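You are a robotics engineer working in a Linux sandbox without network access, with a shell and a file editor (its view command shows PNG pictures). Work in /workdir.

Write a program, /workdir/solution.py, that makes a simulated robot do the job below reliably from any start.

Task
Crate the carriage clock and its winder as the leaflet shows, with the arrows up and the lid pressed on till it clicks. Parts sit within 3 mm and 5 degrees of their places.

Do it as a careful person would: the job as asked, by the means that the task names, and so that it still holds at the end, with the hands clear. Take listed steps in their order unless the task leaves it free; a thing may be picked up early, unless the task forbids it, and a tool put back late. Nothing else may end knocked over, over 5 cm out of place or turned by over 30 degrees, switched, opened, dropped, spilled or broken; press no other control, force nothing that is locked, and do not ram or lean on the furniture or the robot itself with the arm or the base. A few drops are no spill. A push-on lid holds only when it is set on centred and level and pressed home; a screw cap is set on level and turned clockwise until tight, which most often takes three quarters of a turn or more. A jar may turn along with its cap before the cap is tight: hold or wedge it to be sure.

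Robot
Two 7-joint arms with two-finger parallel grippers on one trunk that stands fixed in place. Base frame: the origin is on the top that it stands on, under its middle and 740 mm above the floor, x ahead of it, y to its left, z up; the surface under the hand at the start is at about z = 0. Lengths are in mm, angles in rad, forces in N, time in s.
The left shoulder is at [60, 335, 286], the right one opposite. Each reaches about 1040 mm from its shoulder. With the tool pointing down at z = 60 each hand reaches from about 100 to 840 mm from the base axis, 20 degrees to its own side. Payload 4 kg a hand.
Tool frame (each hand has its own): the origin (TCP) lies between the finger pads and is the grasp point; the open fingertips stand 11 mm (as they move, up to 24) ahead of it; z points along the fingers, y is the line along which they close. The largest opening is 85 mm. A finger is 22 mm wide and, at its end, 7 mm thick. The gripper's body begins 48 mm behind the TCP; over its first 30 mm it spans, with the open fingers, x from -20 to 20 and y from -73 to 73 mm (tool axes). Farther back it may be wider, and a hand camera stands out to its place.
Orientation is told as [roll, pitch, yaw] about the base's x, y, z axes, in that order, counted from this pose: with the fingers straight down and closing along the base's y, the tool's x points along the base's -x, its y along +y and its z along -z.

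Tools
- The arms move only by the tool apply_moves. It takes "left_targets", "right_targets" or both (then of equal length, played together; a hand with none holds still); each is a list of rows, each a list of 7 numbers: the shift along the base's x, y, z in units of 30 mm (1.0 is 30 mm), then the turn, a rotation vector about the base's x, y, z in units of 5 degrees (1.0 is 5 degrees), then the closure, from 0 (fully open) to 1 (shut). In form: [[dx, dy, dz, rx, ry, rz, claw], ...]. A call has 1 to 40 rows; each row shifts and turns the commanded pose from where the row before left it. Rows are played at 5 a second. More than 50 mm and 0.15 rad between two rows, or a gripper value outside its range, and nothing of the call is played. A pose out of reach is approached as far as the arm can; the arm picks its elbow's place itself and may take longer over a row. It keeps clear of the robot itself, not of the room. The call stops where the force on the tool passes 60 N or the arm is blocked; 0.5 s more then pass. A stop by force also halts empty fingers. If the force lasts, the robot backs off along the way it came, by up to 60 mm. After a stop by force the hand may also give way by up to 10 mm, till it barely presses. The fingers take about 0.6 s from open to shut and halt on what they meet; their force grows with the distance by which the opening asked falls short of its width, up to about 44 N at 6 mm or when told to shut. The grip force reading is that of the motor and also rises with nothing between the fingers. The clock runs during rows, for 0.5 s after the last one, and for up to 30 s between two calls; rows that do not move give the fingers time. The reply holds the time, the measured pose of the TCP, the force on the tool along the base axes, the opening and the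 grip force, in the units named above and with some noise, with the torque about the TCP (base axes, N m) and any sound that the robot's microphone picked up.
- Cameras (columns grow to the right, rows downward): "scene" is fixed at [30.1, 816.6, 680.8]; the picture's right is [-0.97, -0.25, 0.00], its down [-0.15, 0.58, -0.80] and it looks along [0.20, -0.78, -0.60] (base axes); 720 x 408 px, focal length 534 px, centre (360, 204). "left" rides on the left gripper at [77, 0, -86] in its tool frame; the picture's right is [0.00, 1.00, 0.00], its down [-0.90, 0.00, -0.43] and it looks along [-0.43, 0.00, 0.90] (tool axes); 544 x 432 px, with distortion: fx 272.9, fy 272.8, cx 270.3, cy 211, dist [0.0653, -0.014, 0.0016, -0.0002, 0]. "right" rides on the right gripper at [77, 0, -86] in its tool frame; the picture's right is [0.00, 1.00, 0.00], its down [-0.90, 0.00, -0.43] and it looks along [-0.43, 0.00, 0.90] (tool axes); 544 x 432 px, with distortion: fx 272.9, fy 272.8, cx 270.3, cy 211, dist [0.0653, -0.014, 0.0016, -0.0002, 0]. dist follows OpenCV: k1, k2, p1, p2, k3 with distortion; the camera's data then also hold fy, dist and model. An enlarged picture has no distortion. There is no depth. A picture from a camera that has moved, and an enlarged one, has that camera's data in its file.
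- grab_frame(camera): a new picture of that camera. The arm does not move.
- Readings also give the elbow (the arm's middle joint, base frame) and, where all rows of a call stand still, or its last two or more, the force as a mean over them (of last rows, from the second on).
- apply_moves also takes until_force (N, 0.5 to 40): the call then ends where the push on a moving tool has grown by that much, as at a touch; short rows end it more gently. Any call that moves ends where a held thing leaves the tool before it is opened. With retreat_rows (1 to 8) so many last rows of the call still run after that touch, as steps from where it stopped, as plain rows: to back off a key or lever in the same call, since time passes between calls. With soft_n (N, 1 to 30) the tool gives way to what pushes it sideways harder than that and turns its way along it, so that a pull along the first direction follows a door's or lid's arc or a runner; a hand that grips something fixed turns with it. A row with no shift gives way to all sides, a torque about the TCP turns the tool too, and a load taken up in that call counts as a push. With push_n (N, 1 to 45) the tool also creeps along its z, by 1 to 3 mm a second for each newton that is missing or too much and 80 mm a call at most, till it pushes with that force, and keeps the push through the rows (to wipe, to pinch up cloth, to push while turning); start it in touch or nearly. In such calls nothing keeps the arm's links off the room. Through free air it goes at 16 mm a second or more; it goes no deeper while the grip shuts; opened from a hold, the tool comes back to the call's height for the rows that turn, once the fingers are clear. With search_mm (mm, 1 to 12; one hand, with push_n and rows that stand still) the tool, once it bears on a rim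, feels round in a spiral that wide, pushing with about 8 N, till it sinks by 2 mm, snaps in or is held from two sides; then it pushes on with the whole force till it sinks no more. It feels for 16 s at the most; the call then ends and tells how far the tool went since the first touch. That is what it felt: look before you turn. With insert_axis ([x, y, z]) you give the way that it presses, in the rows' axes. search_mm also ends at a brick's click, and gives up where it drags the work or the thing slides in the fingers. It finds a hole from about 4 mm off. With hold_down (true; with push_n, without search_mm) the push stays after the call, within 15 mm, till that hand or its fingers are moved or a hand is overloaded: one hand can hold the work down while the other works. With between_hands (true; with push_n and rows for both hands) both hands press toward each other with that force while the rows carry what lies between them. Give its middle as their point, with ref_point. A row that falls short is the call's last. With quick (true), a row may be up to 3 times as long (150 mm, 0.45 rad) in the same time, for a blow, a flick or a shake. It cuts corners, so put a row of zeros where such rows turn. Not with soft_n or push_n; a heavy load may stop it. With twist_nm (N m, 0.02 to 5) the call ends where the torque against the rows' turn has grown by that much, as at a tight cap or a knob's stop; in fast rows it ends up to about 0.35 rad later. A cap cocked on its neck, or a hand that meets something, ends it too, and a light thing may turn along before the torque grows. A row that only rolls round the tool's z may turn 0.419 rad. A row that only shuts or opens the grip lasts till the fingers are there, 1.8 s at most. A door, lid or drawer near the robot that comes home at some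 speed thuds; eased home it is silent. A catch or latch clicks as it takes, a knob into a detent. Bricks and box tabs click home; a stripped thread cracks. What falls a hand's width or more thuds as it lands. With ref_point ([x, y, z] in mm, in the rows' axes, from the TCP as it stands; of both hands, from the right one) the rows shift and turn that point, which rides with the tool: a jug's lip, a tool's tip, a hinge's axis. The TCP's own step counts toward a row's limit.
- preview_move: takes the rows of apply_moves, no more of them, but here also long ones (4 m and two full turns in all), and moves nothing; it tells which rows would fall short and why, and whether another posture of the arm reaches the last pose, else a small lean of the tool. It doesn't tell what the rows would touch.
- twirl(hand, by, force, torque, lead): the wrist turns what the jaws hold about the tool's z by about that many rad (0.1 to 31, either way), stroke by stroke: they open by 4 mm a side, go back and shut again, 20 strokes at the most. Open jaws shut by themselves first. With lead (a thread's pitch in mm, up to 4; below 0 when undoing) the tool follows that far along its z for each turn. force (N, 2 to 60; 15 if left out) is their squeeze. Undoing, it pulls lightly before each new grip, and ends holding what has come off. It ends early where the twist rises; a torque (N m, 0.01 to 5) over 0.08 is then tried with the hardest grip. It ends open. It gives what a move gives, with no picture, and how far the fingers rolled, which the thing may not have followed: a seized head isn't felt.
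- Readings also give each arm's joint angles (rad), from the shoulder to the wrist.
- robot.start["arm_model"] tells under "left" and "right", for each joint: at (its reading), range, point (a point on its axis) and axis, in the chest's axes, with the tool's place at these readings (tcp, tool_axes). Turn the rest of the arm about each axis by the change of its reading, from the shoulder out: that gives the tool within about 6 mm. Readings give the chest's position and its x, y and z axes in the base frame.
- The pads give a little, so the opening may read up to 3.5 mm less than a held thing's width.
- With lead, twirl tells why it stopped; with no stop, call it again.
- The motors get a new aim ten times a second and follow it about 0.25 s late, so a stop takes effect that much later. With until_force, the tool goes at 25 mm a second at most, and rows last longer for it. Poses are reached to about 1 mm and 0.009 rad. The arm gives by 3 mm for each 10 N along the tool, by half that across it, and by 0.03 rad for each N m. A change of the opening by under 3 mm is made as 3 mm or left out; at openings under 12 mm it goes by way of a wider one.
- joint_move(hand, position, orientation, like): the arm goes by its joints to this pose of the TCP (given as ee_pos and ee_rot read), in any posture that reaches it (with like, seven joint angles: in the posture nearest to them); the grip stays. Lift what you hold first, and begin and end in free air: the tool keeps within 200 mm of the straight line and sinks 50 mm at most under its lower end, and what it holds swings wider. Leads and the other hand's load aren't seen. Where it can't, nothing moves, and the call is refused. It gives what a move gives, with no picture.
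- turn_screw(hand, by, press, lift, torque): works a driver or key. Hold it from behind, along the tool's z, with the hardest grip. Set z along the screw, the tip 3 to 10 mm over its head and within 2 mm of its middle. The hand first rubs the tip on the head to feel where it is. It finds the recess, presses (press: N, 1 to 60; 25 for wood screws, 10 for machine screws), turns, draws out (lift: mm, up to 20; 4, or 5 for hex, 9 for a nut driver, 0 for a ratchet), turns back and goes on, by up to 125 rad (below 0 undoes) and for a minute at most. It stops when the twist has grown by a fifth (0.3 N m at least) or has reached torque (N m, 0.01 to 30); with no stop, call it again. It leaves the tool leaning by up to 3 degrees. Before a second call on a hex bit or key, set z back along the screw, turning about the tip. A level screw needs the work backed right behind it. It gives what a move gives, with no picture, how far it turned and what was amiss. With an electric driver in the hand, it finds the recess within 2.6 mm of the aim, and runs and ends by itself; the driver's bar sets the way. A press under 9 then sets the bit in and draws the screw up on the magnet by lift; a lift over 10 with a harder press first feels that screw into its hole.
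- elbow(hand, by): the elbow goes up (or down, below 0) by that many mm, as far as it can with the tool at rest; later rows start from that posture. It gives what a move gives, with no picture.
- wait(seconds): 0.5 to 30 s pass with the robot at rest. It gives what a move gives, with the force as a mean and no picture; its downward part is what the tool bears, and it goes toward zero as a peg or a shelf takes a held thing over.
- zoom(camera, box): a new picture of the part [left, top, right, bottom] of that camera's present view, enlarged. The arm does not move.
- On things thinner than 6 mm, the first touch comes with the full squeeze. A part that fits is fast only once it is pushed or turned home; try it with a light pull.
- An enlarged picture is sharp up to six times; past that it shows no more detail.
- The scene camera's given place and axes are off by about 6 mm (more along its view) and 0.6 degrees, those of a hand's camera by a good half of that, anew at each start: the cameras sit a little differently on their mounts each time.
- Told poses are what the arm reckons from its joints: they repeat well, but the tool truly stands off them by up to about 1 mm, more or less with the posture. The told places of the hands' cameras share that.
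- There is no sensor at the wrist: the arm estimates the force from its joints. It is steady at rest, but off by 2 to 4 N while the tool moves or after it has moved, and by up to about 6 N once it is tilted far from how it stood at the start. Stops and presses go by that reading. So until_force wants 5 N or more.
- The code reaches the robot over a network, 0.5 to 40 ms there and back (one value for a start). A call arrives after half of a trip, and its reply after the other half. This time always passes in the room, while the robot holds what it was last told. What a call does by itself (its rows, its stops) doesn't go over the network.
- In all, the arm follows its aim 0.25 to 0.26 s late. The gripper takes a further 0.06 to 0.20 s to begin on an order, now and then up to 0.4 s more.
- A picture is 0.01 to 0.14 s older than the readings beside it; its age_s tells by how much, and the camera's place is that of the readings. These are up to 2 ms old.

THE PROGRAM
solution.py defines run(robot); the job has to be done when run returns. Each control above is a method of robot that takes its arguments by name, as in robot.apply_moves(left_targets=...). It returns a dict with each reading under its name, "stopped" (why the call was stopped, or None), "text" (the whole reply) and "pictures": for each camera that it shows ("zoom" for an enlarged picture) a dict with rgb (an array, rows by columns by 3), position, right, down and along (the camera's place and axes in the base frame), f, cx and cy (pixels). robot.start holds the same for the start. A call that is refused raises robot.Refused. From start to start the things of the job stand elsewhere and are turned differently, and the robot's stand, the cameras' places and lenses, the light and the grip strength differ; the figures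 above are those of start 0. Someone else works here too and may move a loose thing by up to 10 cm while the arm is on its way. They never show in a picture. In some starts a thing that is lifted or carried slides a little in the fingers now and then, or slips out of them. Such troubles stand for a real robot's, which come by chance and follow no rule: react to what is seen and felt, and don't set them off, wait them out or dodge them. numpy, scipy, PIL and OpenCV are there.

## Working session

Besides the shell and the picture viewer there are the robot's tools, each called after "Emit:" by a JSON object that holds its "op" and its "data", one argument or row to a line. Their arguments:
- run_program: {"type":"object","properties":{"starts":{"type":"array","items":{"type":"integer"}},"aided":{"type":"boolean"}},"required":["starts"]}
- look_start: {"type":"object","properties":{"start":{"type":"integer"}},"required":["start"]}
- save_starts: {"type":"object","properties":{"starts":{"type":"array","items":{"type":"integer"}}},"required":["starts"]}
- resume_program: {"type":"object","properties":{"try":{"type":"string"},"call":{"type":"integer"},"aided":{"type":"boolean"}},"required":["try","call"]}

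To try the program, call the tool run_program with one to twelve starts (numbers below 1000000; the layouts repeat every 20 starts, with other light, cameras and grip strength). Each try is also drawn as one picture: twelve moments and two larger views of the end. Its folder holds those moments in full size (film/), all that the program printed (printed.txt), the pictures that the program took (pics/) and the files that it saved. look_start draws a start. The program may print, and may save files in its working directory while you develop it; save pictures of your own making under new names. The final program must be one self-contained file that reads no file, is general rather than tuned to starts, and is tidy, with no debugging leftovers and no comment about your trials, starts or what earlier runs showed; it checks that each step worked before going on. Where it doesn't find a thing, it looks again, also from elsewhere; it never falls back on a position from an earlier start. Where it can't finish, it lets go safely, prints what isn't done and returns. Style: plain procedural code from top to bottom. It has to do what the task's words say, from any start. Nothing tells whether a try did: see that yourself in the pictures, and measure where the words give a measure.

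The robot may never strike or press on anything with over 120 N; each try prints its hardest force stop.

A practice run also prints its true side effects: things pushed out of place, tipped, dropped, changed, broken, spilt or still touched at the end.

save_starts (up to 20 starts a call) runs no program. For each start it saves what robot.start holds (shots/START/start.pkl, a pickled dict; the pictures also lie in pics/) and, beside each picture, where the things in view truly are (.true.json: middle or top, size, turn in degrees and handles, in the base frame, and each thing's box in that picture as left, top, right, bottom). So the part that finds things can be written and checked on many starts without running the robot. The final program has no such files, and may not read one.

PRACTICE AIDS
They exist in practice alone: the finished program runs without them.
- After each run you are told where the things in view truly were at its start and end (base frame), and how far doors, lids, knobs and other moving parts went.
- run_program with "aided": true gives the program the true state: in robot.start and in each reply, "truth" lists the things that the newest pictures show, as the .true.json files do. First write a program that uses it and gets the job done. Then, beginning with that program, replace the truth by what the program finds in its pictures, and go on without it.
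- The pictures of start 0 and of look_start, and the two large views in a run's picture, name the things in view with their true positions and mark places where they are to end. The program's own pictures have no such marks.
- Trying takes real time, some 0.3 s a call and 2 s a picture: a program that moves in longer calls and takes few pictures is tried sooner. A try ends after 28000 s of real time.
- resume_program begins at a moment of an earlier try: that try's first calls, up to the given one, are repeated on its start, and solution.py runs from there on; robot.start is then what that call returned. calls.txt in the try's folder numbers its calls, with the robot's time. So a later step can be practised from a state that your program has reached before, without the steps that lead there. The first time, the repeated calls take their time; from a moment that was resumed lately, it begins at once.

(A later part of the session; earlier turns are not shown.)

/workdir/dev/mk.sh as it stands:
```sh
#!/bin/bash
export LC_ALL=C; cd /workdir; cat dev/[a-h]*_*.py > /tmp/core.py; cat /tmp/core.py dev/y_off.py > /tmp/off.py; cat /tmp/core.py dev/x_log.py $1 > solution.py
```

```bash
cd /workdir; cp dev_bak_067/g_plan.py dev/g_plan.py; bash dev/mk.sh; cp /tmp/core.py solution.py; awk 'length>120' solution.py; wc solution.py; diff solution.py dev_bak_067/final_067.txt; sed -n 1,420p solution.py
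```

```text
 1554 10820 79751 solution.py
1362,1363d1361
<     if 'thin' in shape_of(name) and arm['width'] > 10:      # fingers that spring open would drag it off its edge
<         set_fingers(robot, hand, arm['width'] + 1.5)
"""Crates a carriage clock and its winder in the leaflet's order: bed, winder, clock, cap, posts, panels, lid.

Each part is found by fitting a model of its edges to the hand cameras' pictures. It is then taken, measured
again in the fingers, lined up with the parts that it goes into, lowered by feel and checked in its place.

Poses are 4 x 4 matrices in the robot's base frame, lengths are in mm. A part's own frame lies at
the middle of its bounding box, x along its long side, z up. The crate's frame lies on the bench
under the middle of the crate base, x to the robot's right, y away from the robot.
"""
import functools
import itertools

import cv2
import numpy as np
from scipy.sparse.csgraph import dijkstra
from scipy.spatial.transform import Rotation

X, Y, Z = np.eye(3)
SIDES = (-1, 1)


# ---------------------------------------------------------------- poses and boxes

def pose(place=(0, 0, 0), axes=np.eye(3)):
    matrix = np.eye(4)
    matrix[:3, :3], matrix[:3, 3] = axes, place
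    return matrix


def turn(vector):
    return Rotation.from_rotvec(vector).as_matrix()


def spin(degrees, axis=Z):
    return pose(axes=turn(np.radians(degrees) * axis))


def inverse(frame):
    return pose(-frame[:3, :3].T @ frame[:3, 3], frame[:3, :3].T)


def carry(frame, points):
    """Points given in a frame, in the frame's parent."""
    return np.asarray(points, float) @ frame[:3, :3].T + frame[:3, 3]


def unit(vectors):
    return vectors / (np.linalg.norm(vectors, axis=-1, keepdims=True) + 1e-12)


def difference(start, end):
    """The shift and the rotation vector that lead from one pose to another."""
    return end[:3, 3] - start[:3, 3], Rotation.from_matrix(end[:3, :3] @ start[:3, :3].T).as_rotvec()


def apart(one, other):
    """How far two poses differ, in mm and in degrees."""
    shift, rotation = difference(one, other)
    return np.linalg.norm(shift), np.degrees(np.linalg.norm(rotation))


def raised(frames, height):
    return pose((0, 0, height)) @ frames


def backed(tools, length):
    return tools @ pose((0, 0, -length))


def levelled(frame):
    """A pose tipped the shortest way to have one of its axes upright."""
    axis = frame[:3, np.argmax(np.abs(frame[2, :3]))]
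    return pose(frame[:3, 3], Rotation.align_vectors([Z], [axis * np.sign(axis[2])])[0].as_matrix() @ frame[:3, :3])


def upside_down(frame):
    return frame[2, 2] < -0.7


def yaw_of(frame):
    return np.degrees(np.arctan2(frame[1, 0], frame[0, 0]))


def box(middle, size):
    """A box as its middle and half sizes."""
    return (*middle, *(np.array(size) / 2))


def span(x, y, z):
    """A box from its three ranges."""
    return box([np.mean(x), np.mean(y), np.mean(z)], [np.ptp(x), np.ptp(y), np.ptp(z)])


def placed(frame, boxes):
    """Boxes given in a frame, as rows of middle, half sizes and axes in the base frame."""
    boxes = np.array(boxes, float).reshape(-1, 6)
    return np.hstack([carry(frame, boxes[:, :3]), boxes[:, 3:], np.tile(frame[:3, :3].ravel(), (len(boxes), 1))])


NOTHING = np.zeros((0, 15))


def moved(frames, boxes):
    """Placed boxes carried by each of several frames."""
    result = np.empty((len(frames), *boxes.shape))
    result[..., :3] = boxes[:, :3] @ frames[:, :3, :3].transpose(0, 2, 1) + frames[:, None, :3, 3]
    result[..., 3:6] = boxes[:, 3:6]
    result[..., 6:] = (frames[:, None, :3, :3] @ boxes[:, 6:].reshape(-1, 3, 3)).reshape(len(frames), len(boxes), 9)
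    return result


def distances(points, boxes):
    """From each point to each box."""
    axes = boxes[:, 6:].reshape(-1, 3, 3).transpose(2, 1, 0)
    beyond = (np.abs(points @ axes[k] - (boxes[:, :3].T * axes[k]).sum(0)) - boxes[:, 3 + k] for k in range(3))
    return np.sqrt(sum(np.maximum(gap, 0) ** 2 for gap in beyond))


def clearance(frames, boxes, obstacles, enough=25):
    """For each frame, the least gap between the boxes that it carries and the obstacles."""
    mine = moved(frames, boxes).reshape(-1, 15)
    near, other = np.nonzero(distances(mine[:, :3], obstacles)
                             < np.linalg.norm(mine[:, 3:6], axis=1)[:, None] + enough)
    a, b = mine[near], obstacles[other]
    axes_a, axes_b = (v[:, 6:].reshape(-1, 3, 3).transpose(0, 2, 1) for v in (a, b))
    lines = unit(np.concatenate([axes_a, axes_b, np.cross(axes_a[:, :, None], axes_b[:, None]).reshape(-1, 9, 3)], 1))
    gaps = (np.abs(lines @ (b[:, :3] - a[:, :3])[..., None])
            - np.abs(lines @ axes_a.transpose(0, 2, 1)) @ a[:, 3:6, None]
            - np.abs(lines @ axes_b.transpose(0, 2, 1)) @ b[:, 3:6, None])[..., 0]
    gaps[np.linalg.norm(lines, axis=2) < 0.99] = -np.inf
    least = np.full(len(frames), float(enough))
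    np.minimum.at(least, near // len(boxes), gaps.max(1))
    return least


# ---------------------------------------------------------------- the parts and the room

MAT, DECK, RIM = 14, 54, 149        # heights of the board's mat, the base's deck and the posts' tops
SOCKETS = [(72 * a, 43 * b) for b in (1, -1) for a in (1, -1)]


def rounded(radius, boxes):
    return [(*entry, radius) for entry in boxes]


def slotted(x, y, z, floor, holes):
    """A block with square-cornered holes, given by their x and y ranges, that reach down to a floor."""
    xs, ys = (sorted({*limits, *(v for hole in holes for v in hole[k])}) for k, limits in enumerate((x, y)))
    cells = itertools.product(itertools.pairwise(xs), itertools.pairwise(ys))
    return [span(x, y, (z[0], floor))] + [
        span(u, v, (floor, z[1])) for u, v in cells
        if not any(a[0] < np.mean(u) < a[1] and b[0] < np.mean(v) < b[1] for a, b in holes)]


def within(points, boxes):
    return (np.abs(points[:, None] - boxes[:, :3]) < boxes[:, 3:6]).all(2).any(1)


def outline(solids, spacing):
    """Points on the outer edges of a union of rounded boxes, as rows of place, two face normals and radius."""
    solids, rows = np.array(solids, float), []
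    for solid, k, a, b in itertools.product(solids, range(3), SIDES, SIDES):
        along, one, two = np.roll(np.eye(3), -k, 0) * [[1], [a], [b]]
        length = solid[3 + k] - solid[6] - 0.5
        count = max(round(2 * length / spacing), 6) if length > 1 else 0
        for share in (np.arange(count) + 0.5) / count * 2 - 1:
            rows.append([*(solid[:3] + (one + two) * solid[3:6] + along * length * share), *one, *two, solid[6]])
    rows = np.array(rows)
    buried = [within(rows[:, :3] + 0.1 * (a * rows[:, 3:6] + b * rows[:, 6:9]), solids)
              for a, b in ((1, 1), (1, -1), (-1, 1))]
    return rows[~np.any(buried, axis=0)]


def rim(corners, normal, spacing, bevel=0):
    """Edge points like those of outline round a flat, convex face; with a bevel, they show only from its front."""
    rows, corners = [], np.array(corners, float)
    for start, end in zip(corners, np.roll(corners, 1, 0)):
        outward = unit(np.cross(end - start, normal))
        outward *= np.sign(outward @ (start - corners.mean(0)))
        count, flank = max(round(np.linalg.norm(end - start) / spacing), 1), unit(outward + bevel * normal)
        rows += [[*(start + (end - start) * (k + 0.5) / count), *normal, *flank, 0.3] for k in range(count)]
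    return np.array(rows)


def model(size, solids, **more):
    """A shape of rounded boxes, with its edges for the cameras and its bounding box as the hull to keep clear of."""
    edges = outline(solids, max(size) / 30)
    return {'size': size, 'solids': solids, 'edges': edges, 'hull': [box((0, 0, 0), size)], **more}


def block(size, radius, **more):
    return model(size, rounded(radius, [box((0, 0, 0), size)]), **more)


def mouth_of(x, y, z):
    """The rim of an opening in a part's upper or lower face."""
    return model((np.ptp(x), np.ptp(y), 1), rounded(0.1, [span(x, y, (z - 0.1, z + 0.1))]))


def window(ahead, aside):
    """The edges round a side of the clock's case, which is set back between its plates and pillars."""
    corners = [ahead + side * aside + z * Z for side, z in ((-1, -26.7), (1, -26.7), (1, 27.4), (-1, 27.4))]
    return rim(corners, unit(ahead), 2.4) * ([1] * 6 + [-1] * 3 + [0])


# Tints: ranges of log(red / green), of log(blue / green) and of the brightness over that of the surroundings.
WOOD = ((0.12, 0.7), (-1.05, -0.22), (0, 99))
BRASS = ((-0.05, 0.8), (-9, -0.62), (0, 99))
WHITE = ((-0.15, 0.27), (-0.38, 0.2), (1.45, 99))
BLUE = ((-9, -0.18), (0.03, 9), (0, 99))
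GREY = ((-0.2, 0.27), (-0.38, 0.25), (0, 99))

UPRIGHT, FLAT, ON_END, LEANING = [pose()], [spin(90, X)], [spin(90, Y)], [spin(18, X), spin(18, Y)]
HALF_TURNS, OVER = [pose(), spin(180)], spin(180, X)

BASE = slotted((-92, 92), (-63, 63), (-12, 20), -4, [((x - 10.4, x + 10.4), (y - 10.4, y + 10.4)) for x, y in SOCKETS])
BED = slotted((-59, 59), (-29, 29), (-15, 15), -5, [((-32, 32), (-21, 21))])
POST = [box((0, 0, 0), (8, 8, 119))] + [box((6.55 * a, 6.55 * b, 0), (6.7, 6.7, 119)) for a in SIDES for b in SIDES]
LID = [span((-88, 88), (-59, 59), (-17, -3)), span((-55, 55), (-11, 11), (-5, 17))]

CLOCK = (rounded(1.9, [span((-30.7, 30.7), (-19.8, 19.8), z) for z in ((-36, -26.7), (27.4, 33.4))])
         + rounded(0, [span((-28.5, 28.5), (-16.3, 16.3), (-33, 30))]))
PILLARS = rounded(3, [box((27.45 * a, 16.3 * b, 0), (6, 6, 60)) for a in SIDES for b in SIDES])
HANDLE = rounded(1.3, [span((-12, 12), (10.6, 13.4), (33, 35.8))]
                 + [span((a * 16.6, a * 19.4), (-3, 8), (33, 35.8)) for a in SIDES])
CLOCK_EDGES = np.vstack([outline(CLOCK + PILLARS, 2.4)] + [window(16.3 * s * Y, 24.7 * X) for s in SIDES]
                        + [window(28.5 * s * X, 13.8 * Y) for s in SIDES])

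BOW = [(x * s, z) for s in SIDES for x, z in [(4, 5), (12, 11), (12, 22), (9, 25)][::s]]
WINDER = rounded(0, [span((-11.5, 11.5), (-2, 2), (11, 22)), span((-2.4, 2.4), (-2.4, 2.4), (-25, 5))])
WINDER_EDGES = np.vstack([outline(rounded(3.5, [span((-3.5, 3.5), (-3.5, 3.5), (-28, 8))]), 1.5)]
                         + [rim([(x, 2 * s, z) for x, z in BOW], s * Y, 1.5) for s in SIDES]
                         + [rim([(3.5 * np.cos(a), 3.5 * np.sin(a), -25) for a in np.arange(0, 6.2, 0.3)], -Z, 1)])
# On the mat its flanks mirror the dark, so that it looks thinner.
WINDER_LYING = np.vstack([outline(rounded(2.8, [span((-2.8, 2.8), (-2.8, 2.8), (-27.3, 7.3))]), 1.5)]
                         + [rim([(0.97 * x, 2.4 * s, 0.97 * z + 0.45) for x, z in BOW], s * Y, 1.5, 3) for s in SIDES])

# rests: the ways a part may lie           alike: the turns that leave it as good as before
# plain: a simpler shape to search with    twins: the turns that only its mark tells apart
# depth: how far it goes into its place    short: how much of that it slides by itself
# hollow: tells its top from its bottom    ink: printed spots that would be bare if it were upside down
# holds: closing axis, width and point for the pads, the best first
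KINDS = {
    'base': model((184, 126, 40), rounded(0.6, BASE), tint=WOOD, rests=UPRIGHT),
    'leaflet': block((420, 2, 297), 0.6, tint=GREY),
    'bed': model(
        (118, 58, 30), rounded(0.6, BED), hull=BED, tint=WHITE, rests=UPRIGHT + LEANING + ON_END + [OVER],
        alike=UPRIGHT, twins=HALF_TURNS, mark=mouth_of((42.5, 51.5), (-4.5, 4.5), 15),
        hollow=mouth_of((-32, 32), (-21, 21), 15), depth=6, soft=True,
        holds=[(Y, 58, (x, 0, 5)) for x in (0, -15, 15, -30, 30, -45, 45)]
        + [(X, 27, (45.5 * s, 0, 9)) for s in SIDES] + [(Y, 58, (30 * s, 0, -5)) for s in SIDES]),
    'winder': model(
        (24, 7, 50), WINDER, edges=WINDER_EDGES, lying=WINDER_LYING, tint=BRASS, rests=FLAT + UPRIGHT + [spin(110, X)],
        hull=[span((-12, 12), (-2, 2), (5, 25)), span((-3.5, 3.5), (-3.5, 3.5), (-25, 5))], alike=HALF_TURNS, depth=20,
        holds=[(X, 24, (0, 0, z)) for z in (20, 23)] + [(X, 24, (0, y, 16.5)) for y in (-8, 8, -13, 13)]
        + [(axis, width, (0, y, z)) for axis, width, z in ((Z, 50, 0), (X, 7, -18)) for y in (-8, 8, -13, 13)]),
    'clock': model(
        (62, 40, 72), CLOCK, edges=CLOCK_EDGES, tint=BRASS, rests=UPRIGHT + LEANING + FLAT + ON_END, alike=UPRIGHT,
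        plain=model((62, 40, 72), rounded(1.7, [span((-31, 31), (-20, 20), (-36, 33))]), proof=0.45),
        twins=[pose(-1.5 * Z) @ spin(90 * k, Y) @ half @ pose(1.5 * Z) for k in range(4) for half in HALF_TURNS],
        mark=model((40, 20, 3), HANDLE), depth=20,
        holds=[(Y, 40, (x, 0, z)) for x in (0, -14, 14) for z in (22, 30)]
        + [(X, 62, (0, y, z)) for z in (24, 12, 0) for y in (0, -8, 8)] + [(Z, 72, (x, 0, 0)) for x in (0, -14, 14)]),
    'cap': block(
        (84, 58, 23), 0.6, tint=BLUE, rests=UPRIGHT + LEANING + ON_END, alike=HALF_TURNS,
        hollow=mouth_of((-32, 32), (-21, 21), -11.5), depth=12, soft=True,
        holds=[(Y, 58, (x, 0, z)) for z in (3, 9, -6) for x in (0, -18, 18)]),
    'post': model(
        (20, 20, 119), rounded(0.4, POST), hull=POST, tint=WHITE, rests=UPRIGHT + FLAT, depth=24,
        alike=[spin(90 * k) @ spin(flip, X) for k in range(4) for flip in (0, 180)],
        holds=[(axis, 20, (0, 0, z)) for axis in (X, Y) for z in (42, 25)]
        + [(axis, 20, 7 * s * np.cross(axis, Z) + z * Z) for axis in (X, Y) for s in SIDES for z in (42, -42)]),
    'long panel': block(
        (134, 5, 94), 0.5, tint=WOOD, rests=FLAT + UPRIGHT + ON_END, alike=HALF_TURNS, depth=95, short=15, thin=True,
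        ink=[(x, 0, 12) for x in (-16, -6, 6, 16)] + [(x, 0, -20.5) for x in (-18, -2, 2, 18)],
        holds=[(Y, 5, (x, 0, 44)) for x in (-12, 12)]),
    'short panel': block(
        (76, 5, 94), 0.5, tint=WOOD, rests=FLAT + UPRIGHT + ON_END, alike=HALF_TURNS, depth=95, thin=True,
        ink=[(x, 0, z) for x in (-8, 8) for z in (10, 15)],
        holds=[(Y, 5, (0, 0, 34))] + [(X, 76, (0, y, 25)) for y in (-8, 8, -13, 13)]),
    'lid': model(
        (176, 118, 34), rounded(0.5, LID[:1]) + rounded(2, LID[1:]), hull=LID, tint=WOOD, rests=UPRIGHT,
        alike=HALF_TURNS, depth=8, holds=[(Y, 22, (x, 0, z)) for x in (0, -15, 15) for z in (10, 15)]),
}

# In the leaflet's order. name: kind, its place in the finished crate, the parts that it goes into, and the
# rack in which the job board keeps it, in the crate's frame (None: it lies loose).
PARTS = {
    'base': ('base', pose((0, 0, DECK - 20)), [], None),
    'foam bed': ('bed', pose((0, 0, DECK + 15)), ['base'], None),
    'winder': ('winder', pose((47, 0, 89)), ['foam bed'], pose((-345, -85, 43))),
    'clock': ('clock', pose((0, 0, 100)), ['foam bed'], None),
    'foam cap': ('cap', pose((0, 0, 135.5)), ['clock'], None),
    **{f'post {i + 1}': ('post', pose((x, y, RIM - 59.5)), ['base'], pose((-170 - 65 * i, 100, 77.5)))
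       for i, (x, y) in enumerate(SOCKETS)},
    'far panel': ('long panel', pose((0, 43, 101)), ['post 1', 'post 2'], pose((210, 60, 61))),
    'near panel': ('long panel', pose((0, -43, 101)), ['post 3', 'post 4'], pose((210, 115, 61))),
    'left panel': ('short panel', pose((-72, 0, 101)) @ spin(90), ['post 2', 'post 4'], pose((355, 60, 61))),
    'right panel': ('short panel', pose((72, 0, 101)) @ spin(90), ['post 1', 'post 3'], pose((355, 115, 61))),
    'lid': ('lid', pose((0, 0, RIM + 9)), [f'post {i + 1}' for i in range(4)], None),
}

# The job board and the room, in the crate's frame.
BOARD = span((-440, 440), (-155, 155), (0, MAT))
BLOCKS = ([span((s * 62, s * 101), (t * 33, t * 72), (MAT, 30)) for s in SIDES for t in SIDES]
          + [box((-345, -85, 22), (22, 22, 16))])
GROUND = [BOARD, *BLOCKS, span((-92, 92), (-63, 63), (MAT, DECK))]      # what a loose thing may lie on
FIXTURES = (BLOCKS + [box((-170 - 65 * i, 100, 22), (34, 34, 16)) for i in range(4)]
            + [box((x + s * reach, y, 20), (16, 20, 12)) for x, reach in ((210, 45), (355, 19)) for y in (60, 115)
               for s in SIDES])
ROOM = ([span((-900, 900), (60, 420), (654, 1200)), span((-900, 900), (64, 105), (642, 654))]       # shelf
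        + [span((x - 14, x + 14), (105, 420), (615, 654)) for x in (-775, -262, 262, 775)]          # brackets
        + [span((-900, 900), (400, 500), (0, 1200)), span((820, 900), (-900, 500), (0, 1200)),      # walls
           span((-790, -560), (-150, 90), (0, 55)), span((495, 740), (-120, 50), (0, 110))])        # cloths
LEAFLET = pose((0, 250, 132.5)) @ spin(-27, X)      # about where its sheet leans

# In the base frame. Until the crate has been found, the hands keep out of all the room that things may take.
UNKNOWN = placed(pose(), [span((345, 900), (-1200, 1200), (642, 1200)), span((90, 700), (-1200, 1200), (0, 150))])
BENCH = placed(pose(), [span((-1500, 1500), (-1500, 1500), (-50, 0))])
ROBOT = placed(pose(), [box((60, 330 * s, 170), (96, 96, 340)) for s in SIDES]
               + [box((0, 0, 50), (90, 90, 100)), span((-90, 65), (-32, 32), (70, 130)),
                  span((-110, 35), (-25, 25), (130, 420))])

# What is known. 'crate', 'leaflet', 'parts': where they are; 'left', 'right': each arm's readings, camera and
# load; 'busy': the hand at work; 'chance': the random numbers for planning ways.
state = {}


def shape_of(name):
    return KINDS[PARTS[name][0]]


def things(without=()):
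    """The robot's trunk and the things on the bench that have been found, as placed boxes."""
    found = [placed(frame, shape_of(name)['hull']) for name, frame in state['parts'].items() if name not in without]
    if state['crate'] is not None:
        found += [placed(state['crate'], FIXTURES), state['leaflet']]
    return np.vstack([ROBOT] + found)


def obstacles(without=(), floor=True):
    """All that the arms have to keep clear of."""
    room = UNKNOWN if state['crate'] is None else placed(state['crate'], ROOM + [BOARD] * floor)
    return np.vstack([things(without), room] + [BENCH] * floor)


# ---------------------------------------------------------------- the arms

HANDS = {'left': 1, 'right': -1}
SHOULDERS = {hand: np.array([60.0, 330 * side, 286]) for hand, side in HANDS.items()}
DOWN = np.diag([-1.0, 1.0, -1.0])   # the tool's axes at roll, pitch and yaw of zero
UPPER_ARM, FOREARM, WRIST = 420.8, 314.3, 309.5
GIRTHS = np.array([48] * 3 + [64] + [48] * 9)           # the arm's radius at points along it; most at the elbow
STROKE = 85
STILL = (0 * Z, 0 * Z)
TUCKED = np.array([0, -0.12, 0, 2.07, 0, 1.19, 0])      # joint angles with the elbow back and the hand high


def fingertip(opening):
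    """How far the fingertips stand ahead of the TCP."""
    return np.sqrt(57.15 ** 2 - (opening / 2 - 5) ** 2) - 32.1


def gripper(opening):
    """The hand as boxes in the tool frame."""
    tip, half = fingertip(opening), opening / 2
    boxes = [span((-20, 20), (-40, 40), (-78, -48)), span((-39, 39), (-42, 42), (-170, -78)),
             span((-58, -28), (-16, 16), (-115, -73)), span((60, 103), (-16, 16), (-119, -75)),
             span((30, 86), (-46, 46), (-168, -132))]
    for s in SIDES:
        boxes += [span((-11, 11), (s * half, s * (half + 7.5)), (tip - 6, tip)),
                  span((-11, 11), (s * half, s * (half + 15)), (tip - 39, tip - 6)),
                  span((-18, 18), (s * half, s * (half + 36)), (tip - 66, tip - 39)),
                  span((-18, 18), (s * 30, s * max(half + 35, 66)), (tip - 106, tip - 60))]
    return placed(pose(), boxes)


def posture(hand, tools):
    """The joint angles that reach tool poses with the elbow up, and their least margin to a joint's end (rad)."""
    side = HANDS[hand]
    reach = tools[:, :3, 3] - WRIST * tools[:, :3, 2] - SHOULDERS[hand]
    length = np.linalg.norm(reach, axis=1)
    heading = np.arctan2(reach[:, 1], reach[:, 0])
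    bend = np.arccos(np.clip((length ** 2 - UPPER_ARM ** 2 - FOREARM ** 2) / (2 * UPPER_ARM * FOREARM), -1, 1))
    lean = np.arccos(reach[:, 2] / length) - np.arctan2(FOREARM * np.sin(bend), UPPER_ARM + FOREARM * np.cos(bend))
    local = Rotation.from_euler('ZY', np.c_[heading, lean + bend]).inv().as_matrix() @ tools[:, :3, :3]
    swing = np.arctan2(local[:, 1, 2], local[:, 0, 2])
    nod = np.arccos(np.clip(local[:, 2, 2], -1, 1))
    roll = np.arctan2(-local[:, 2, 1], local[:, 2, 0])
    margin = np.min([2 - np.abs(heading), 3 * (2.53 - bend), bend - 0.25, 1.9 - np.abs(swing), 2.04 - nod, nod - 0.05,
                     3.05 - np.abs(roll)], axis=0)
    return np.c_[-side * heading, lean, 0 * lean, bend, side * swing, nod, side * roll], margin


def forward(hand, joints):
    """The tool poses for joint angles, and points along the arm from the shoulder to the hand."""
    side = HANDS[hand]
    angles = joints * (-side, 1, side, 1, side, 1, side) + (0, 0, 0, 0, 0, 0, np.pi)
    upper = Rotation.from_euler('ZYZ', angles[:, :3]).as_matrix()
    fore = upper @ Rotation.from_euler('YZ', angles[:, 3:5]).as_matrix()
    shoulder = np.tile(SHOULDERS[hand], (len(joints), 1))
    elbow = shoulder + UPPER_ARM * upper[:, :, 2]
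    wrist = elbow + FOREARM * fore[:, :, 2]
    tools = np.tile(np.eye(4), (len(joints), 1, 1))
    tools[:, :3, :3] = fore @ Rotation.from_euler('YZ', angles[:, 5:]).as_matrix()
    tools[:, :3, 3] = wrist + WRIST * tools[:, :3, 2]
    points = [np.linspace(shoulder, elbow, 7)[3:], np.linspace(elbow, wrist, 7)[1:],
              np.linspace(wrist, wrist + 140 * tools[:, :3, 2], 4)[1:]]
    return tools, np.concatenate(points).transpose(1, 0, 2)


def arm_gaps(hand, points, boxes):
    """For each posture, the gap between an arm's links and the boxes or the other arm's shoulder."""
    to_shoulder = np.linalg.norm(points - SHOULDERS[other(hand)], axis=2) - 85
    return (np.minimum(distances(points, boxes).min(2), to_shoulder) - GIRTHS).min(1)


def arm_fits(hand, tools, boxes):
    """For each tool pose, whether the arm reaches it with its links clear of the boxes."""
    joints, margin = posture(hand, tools)
```

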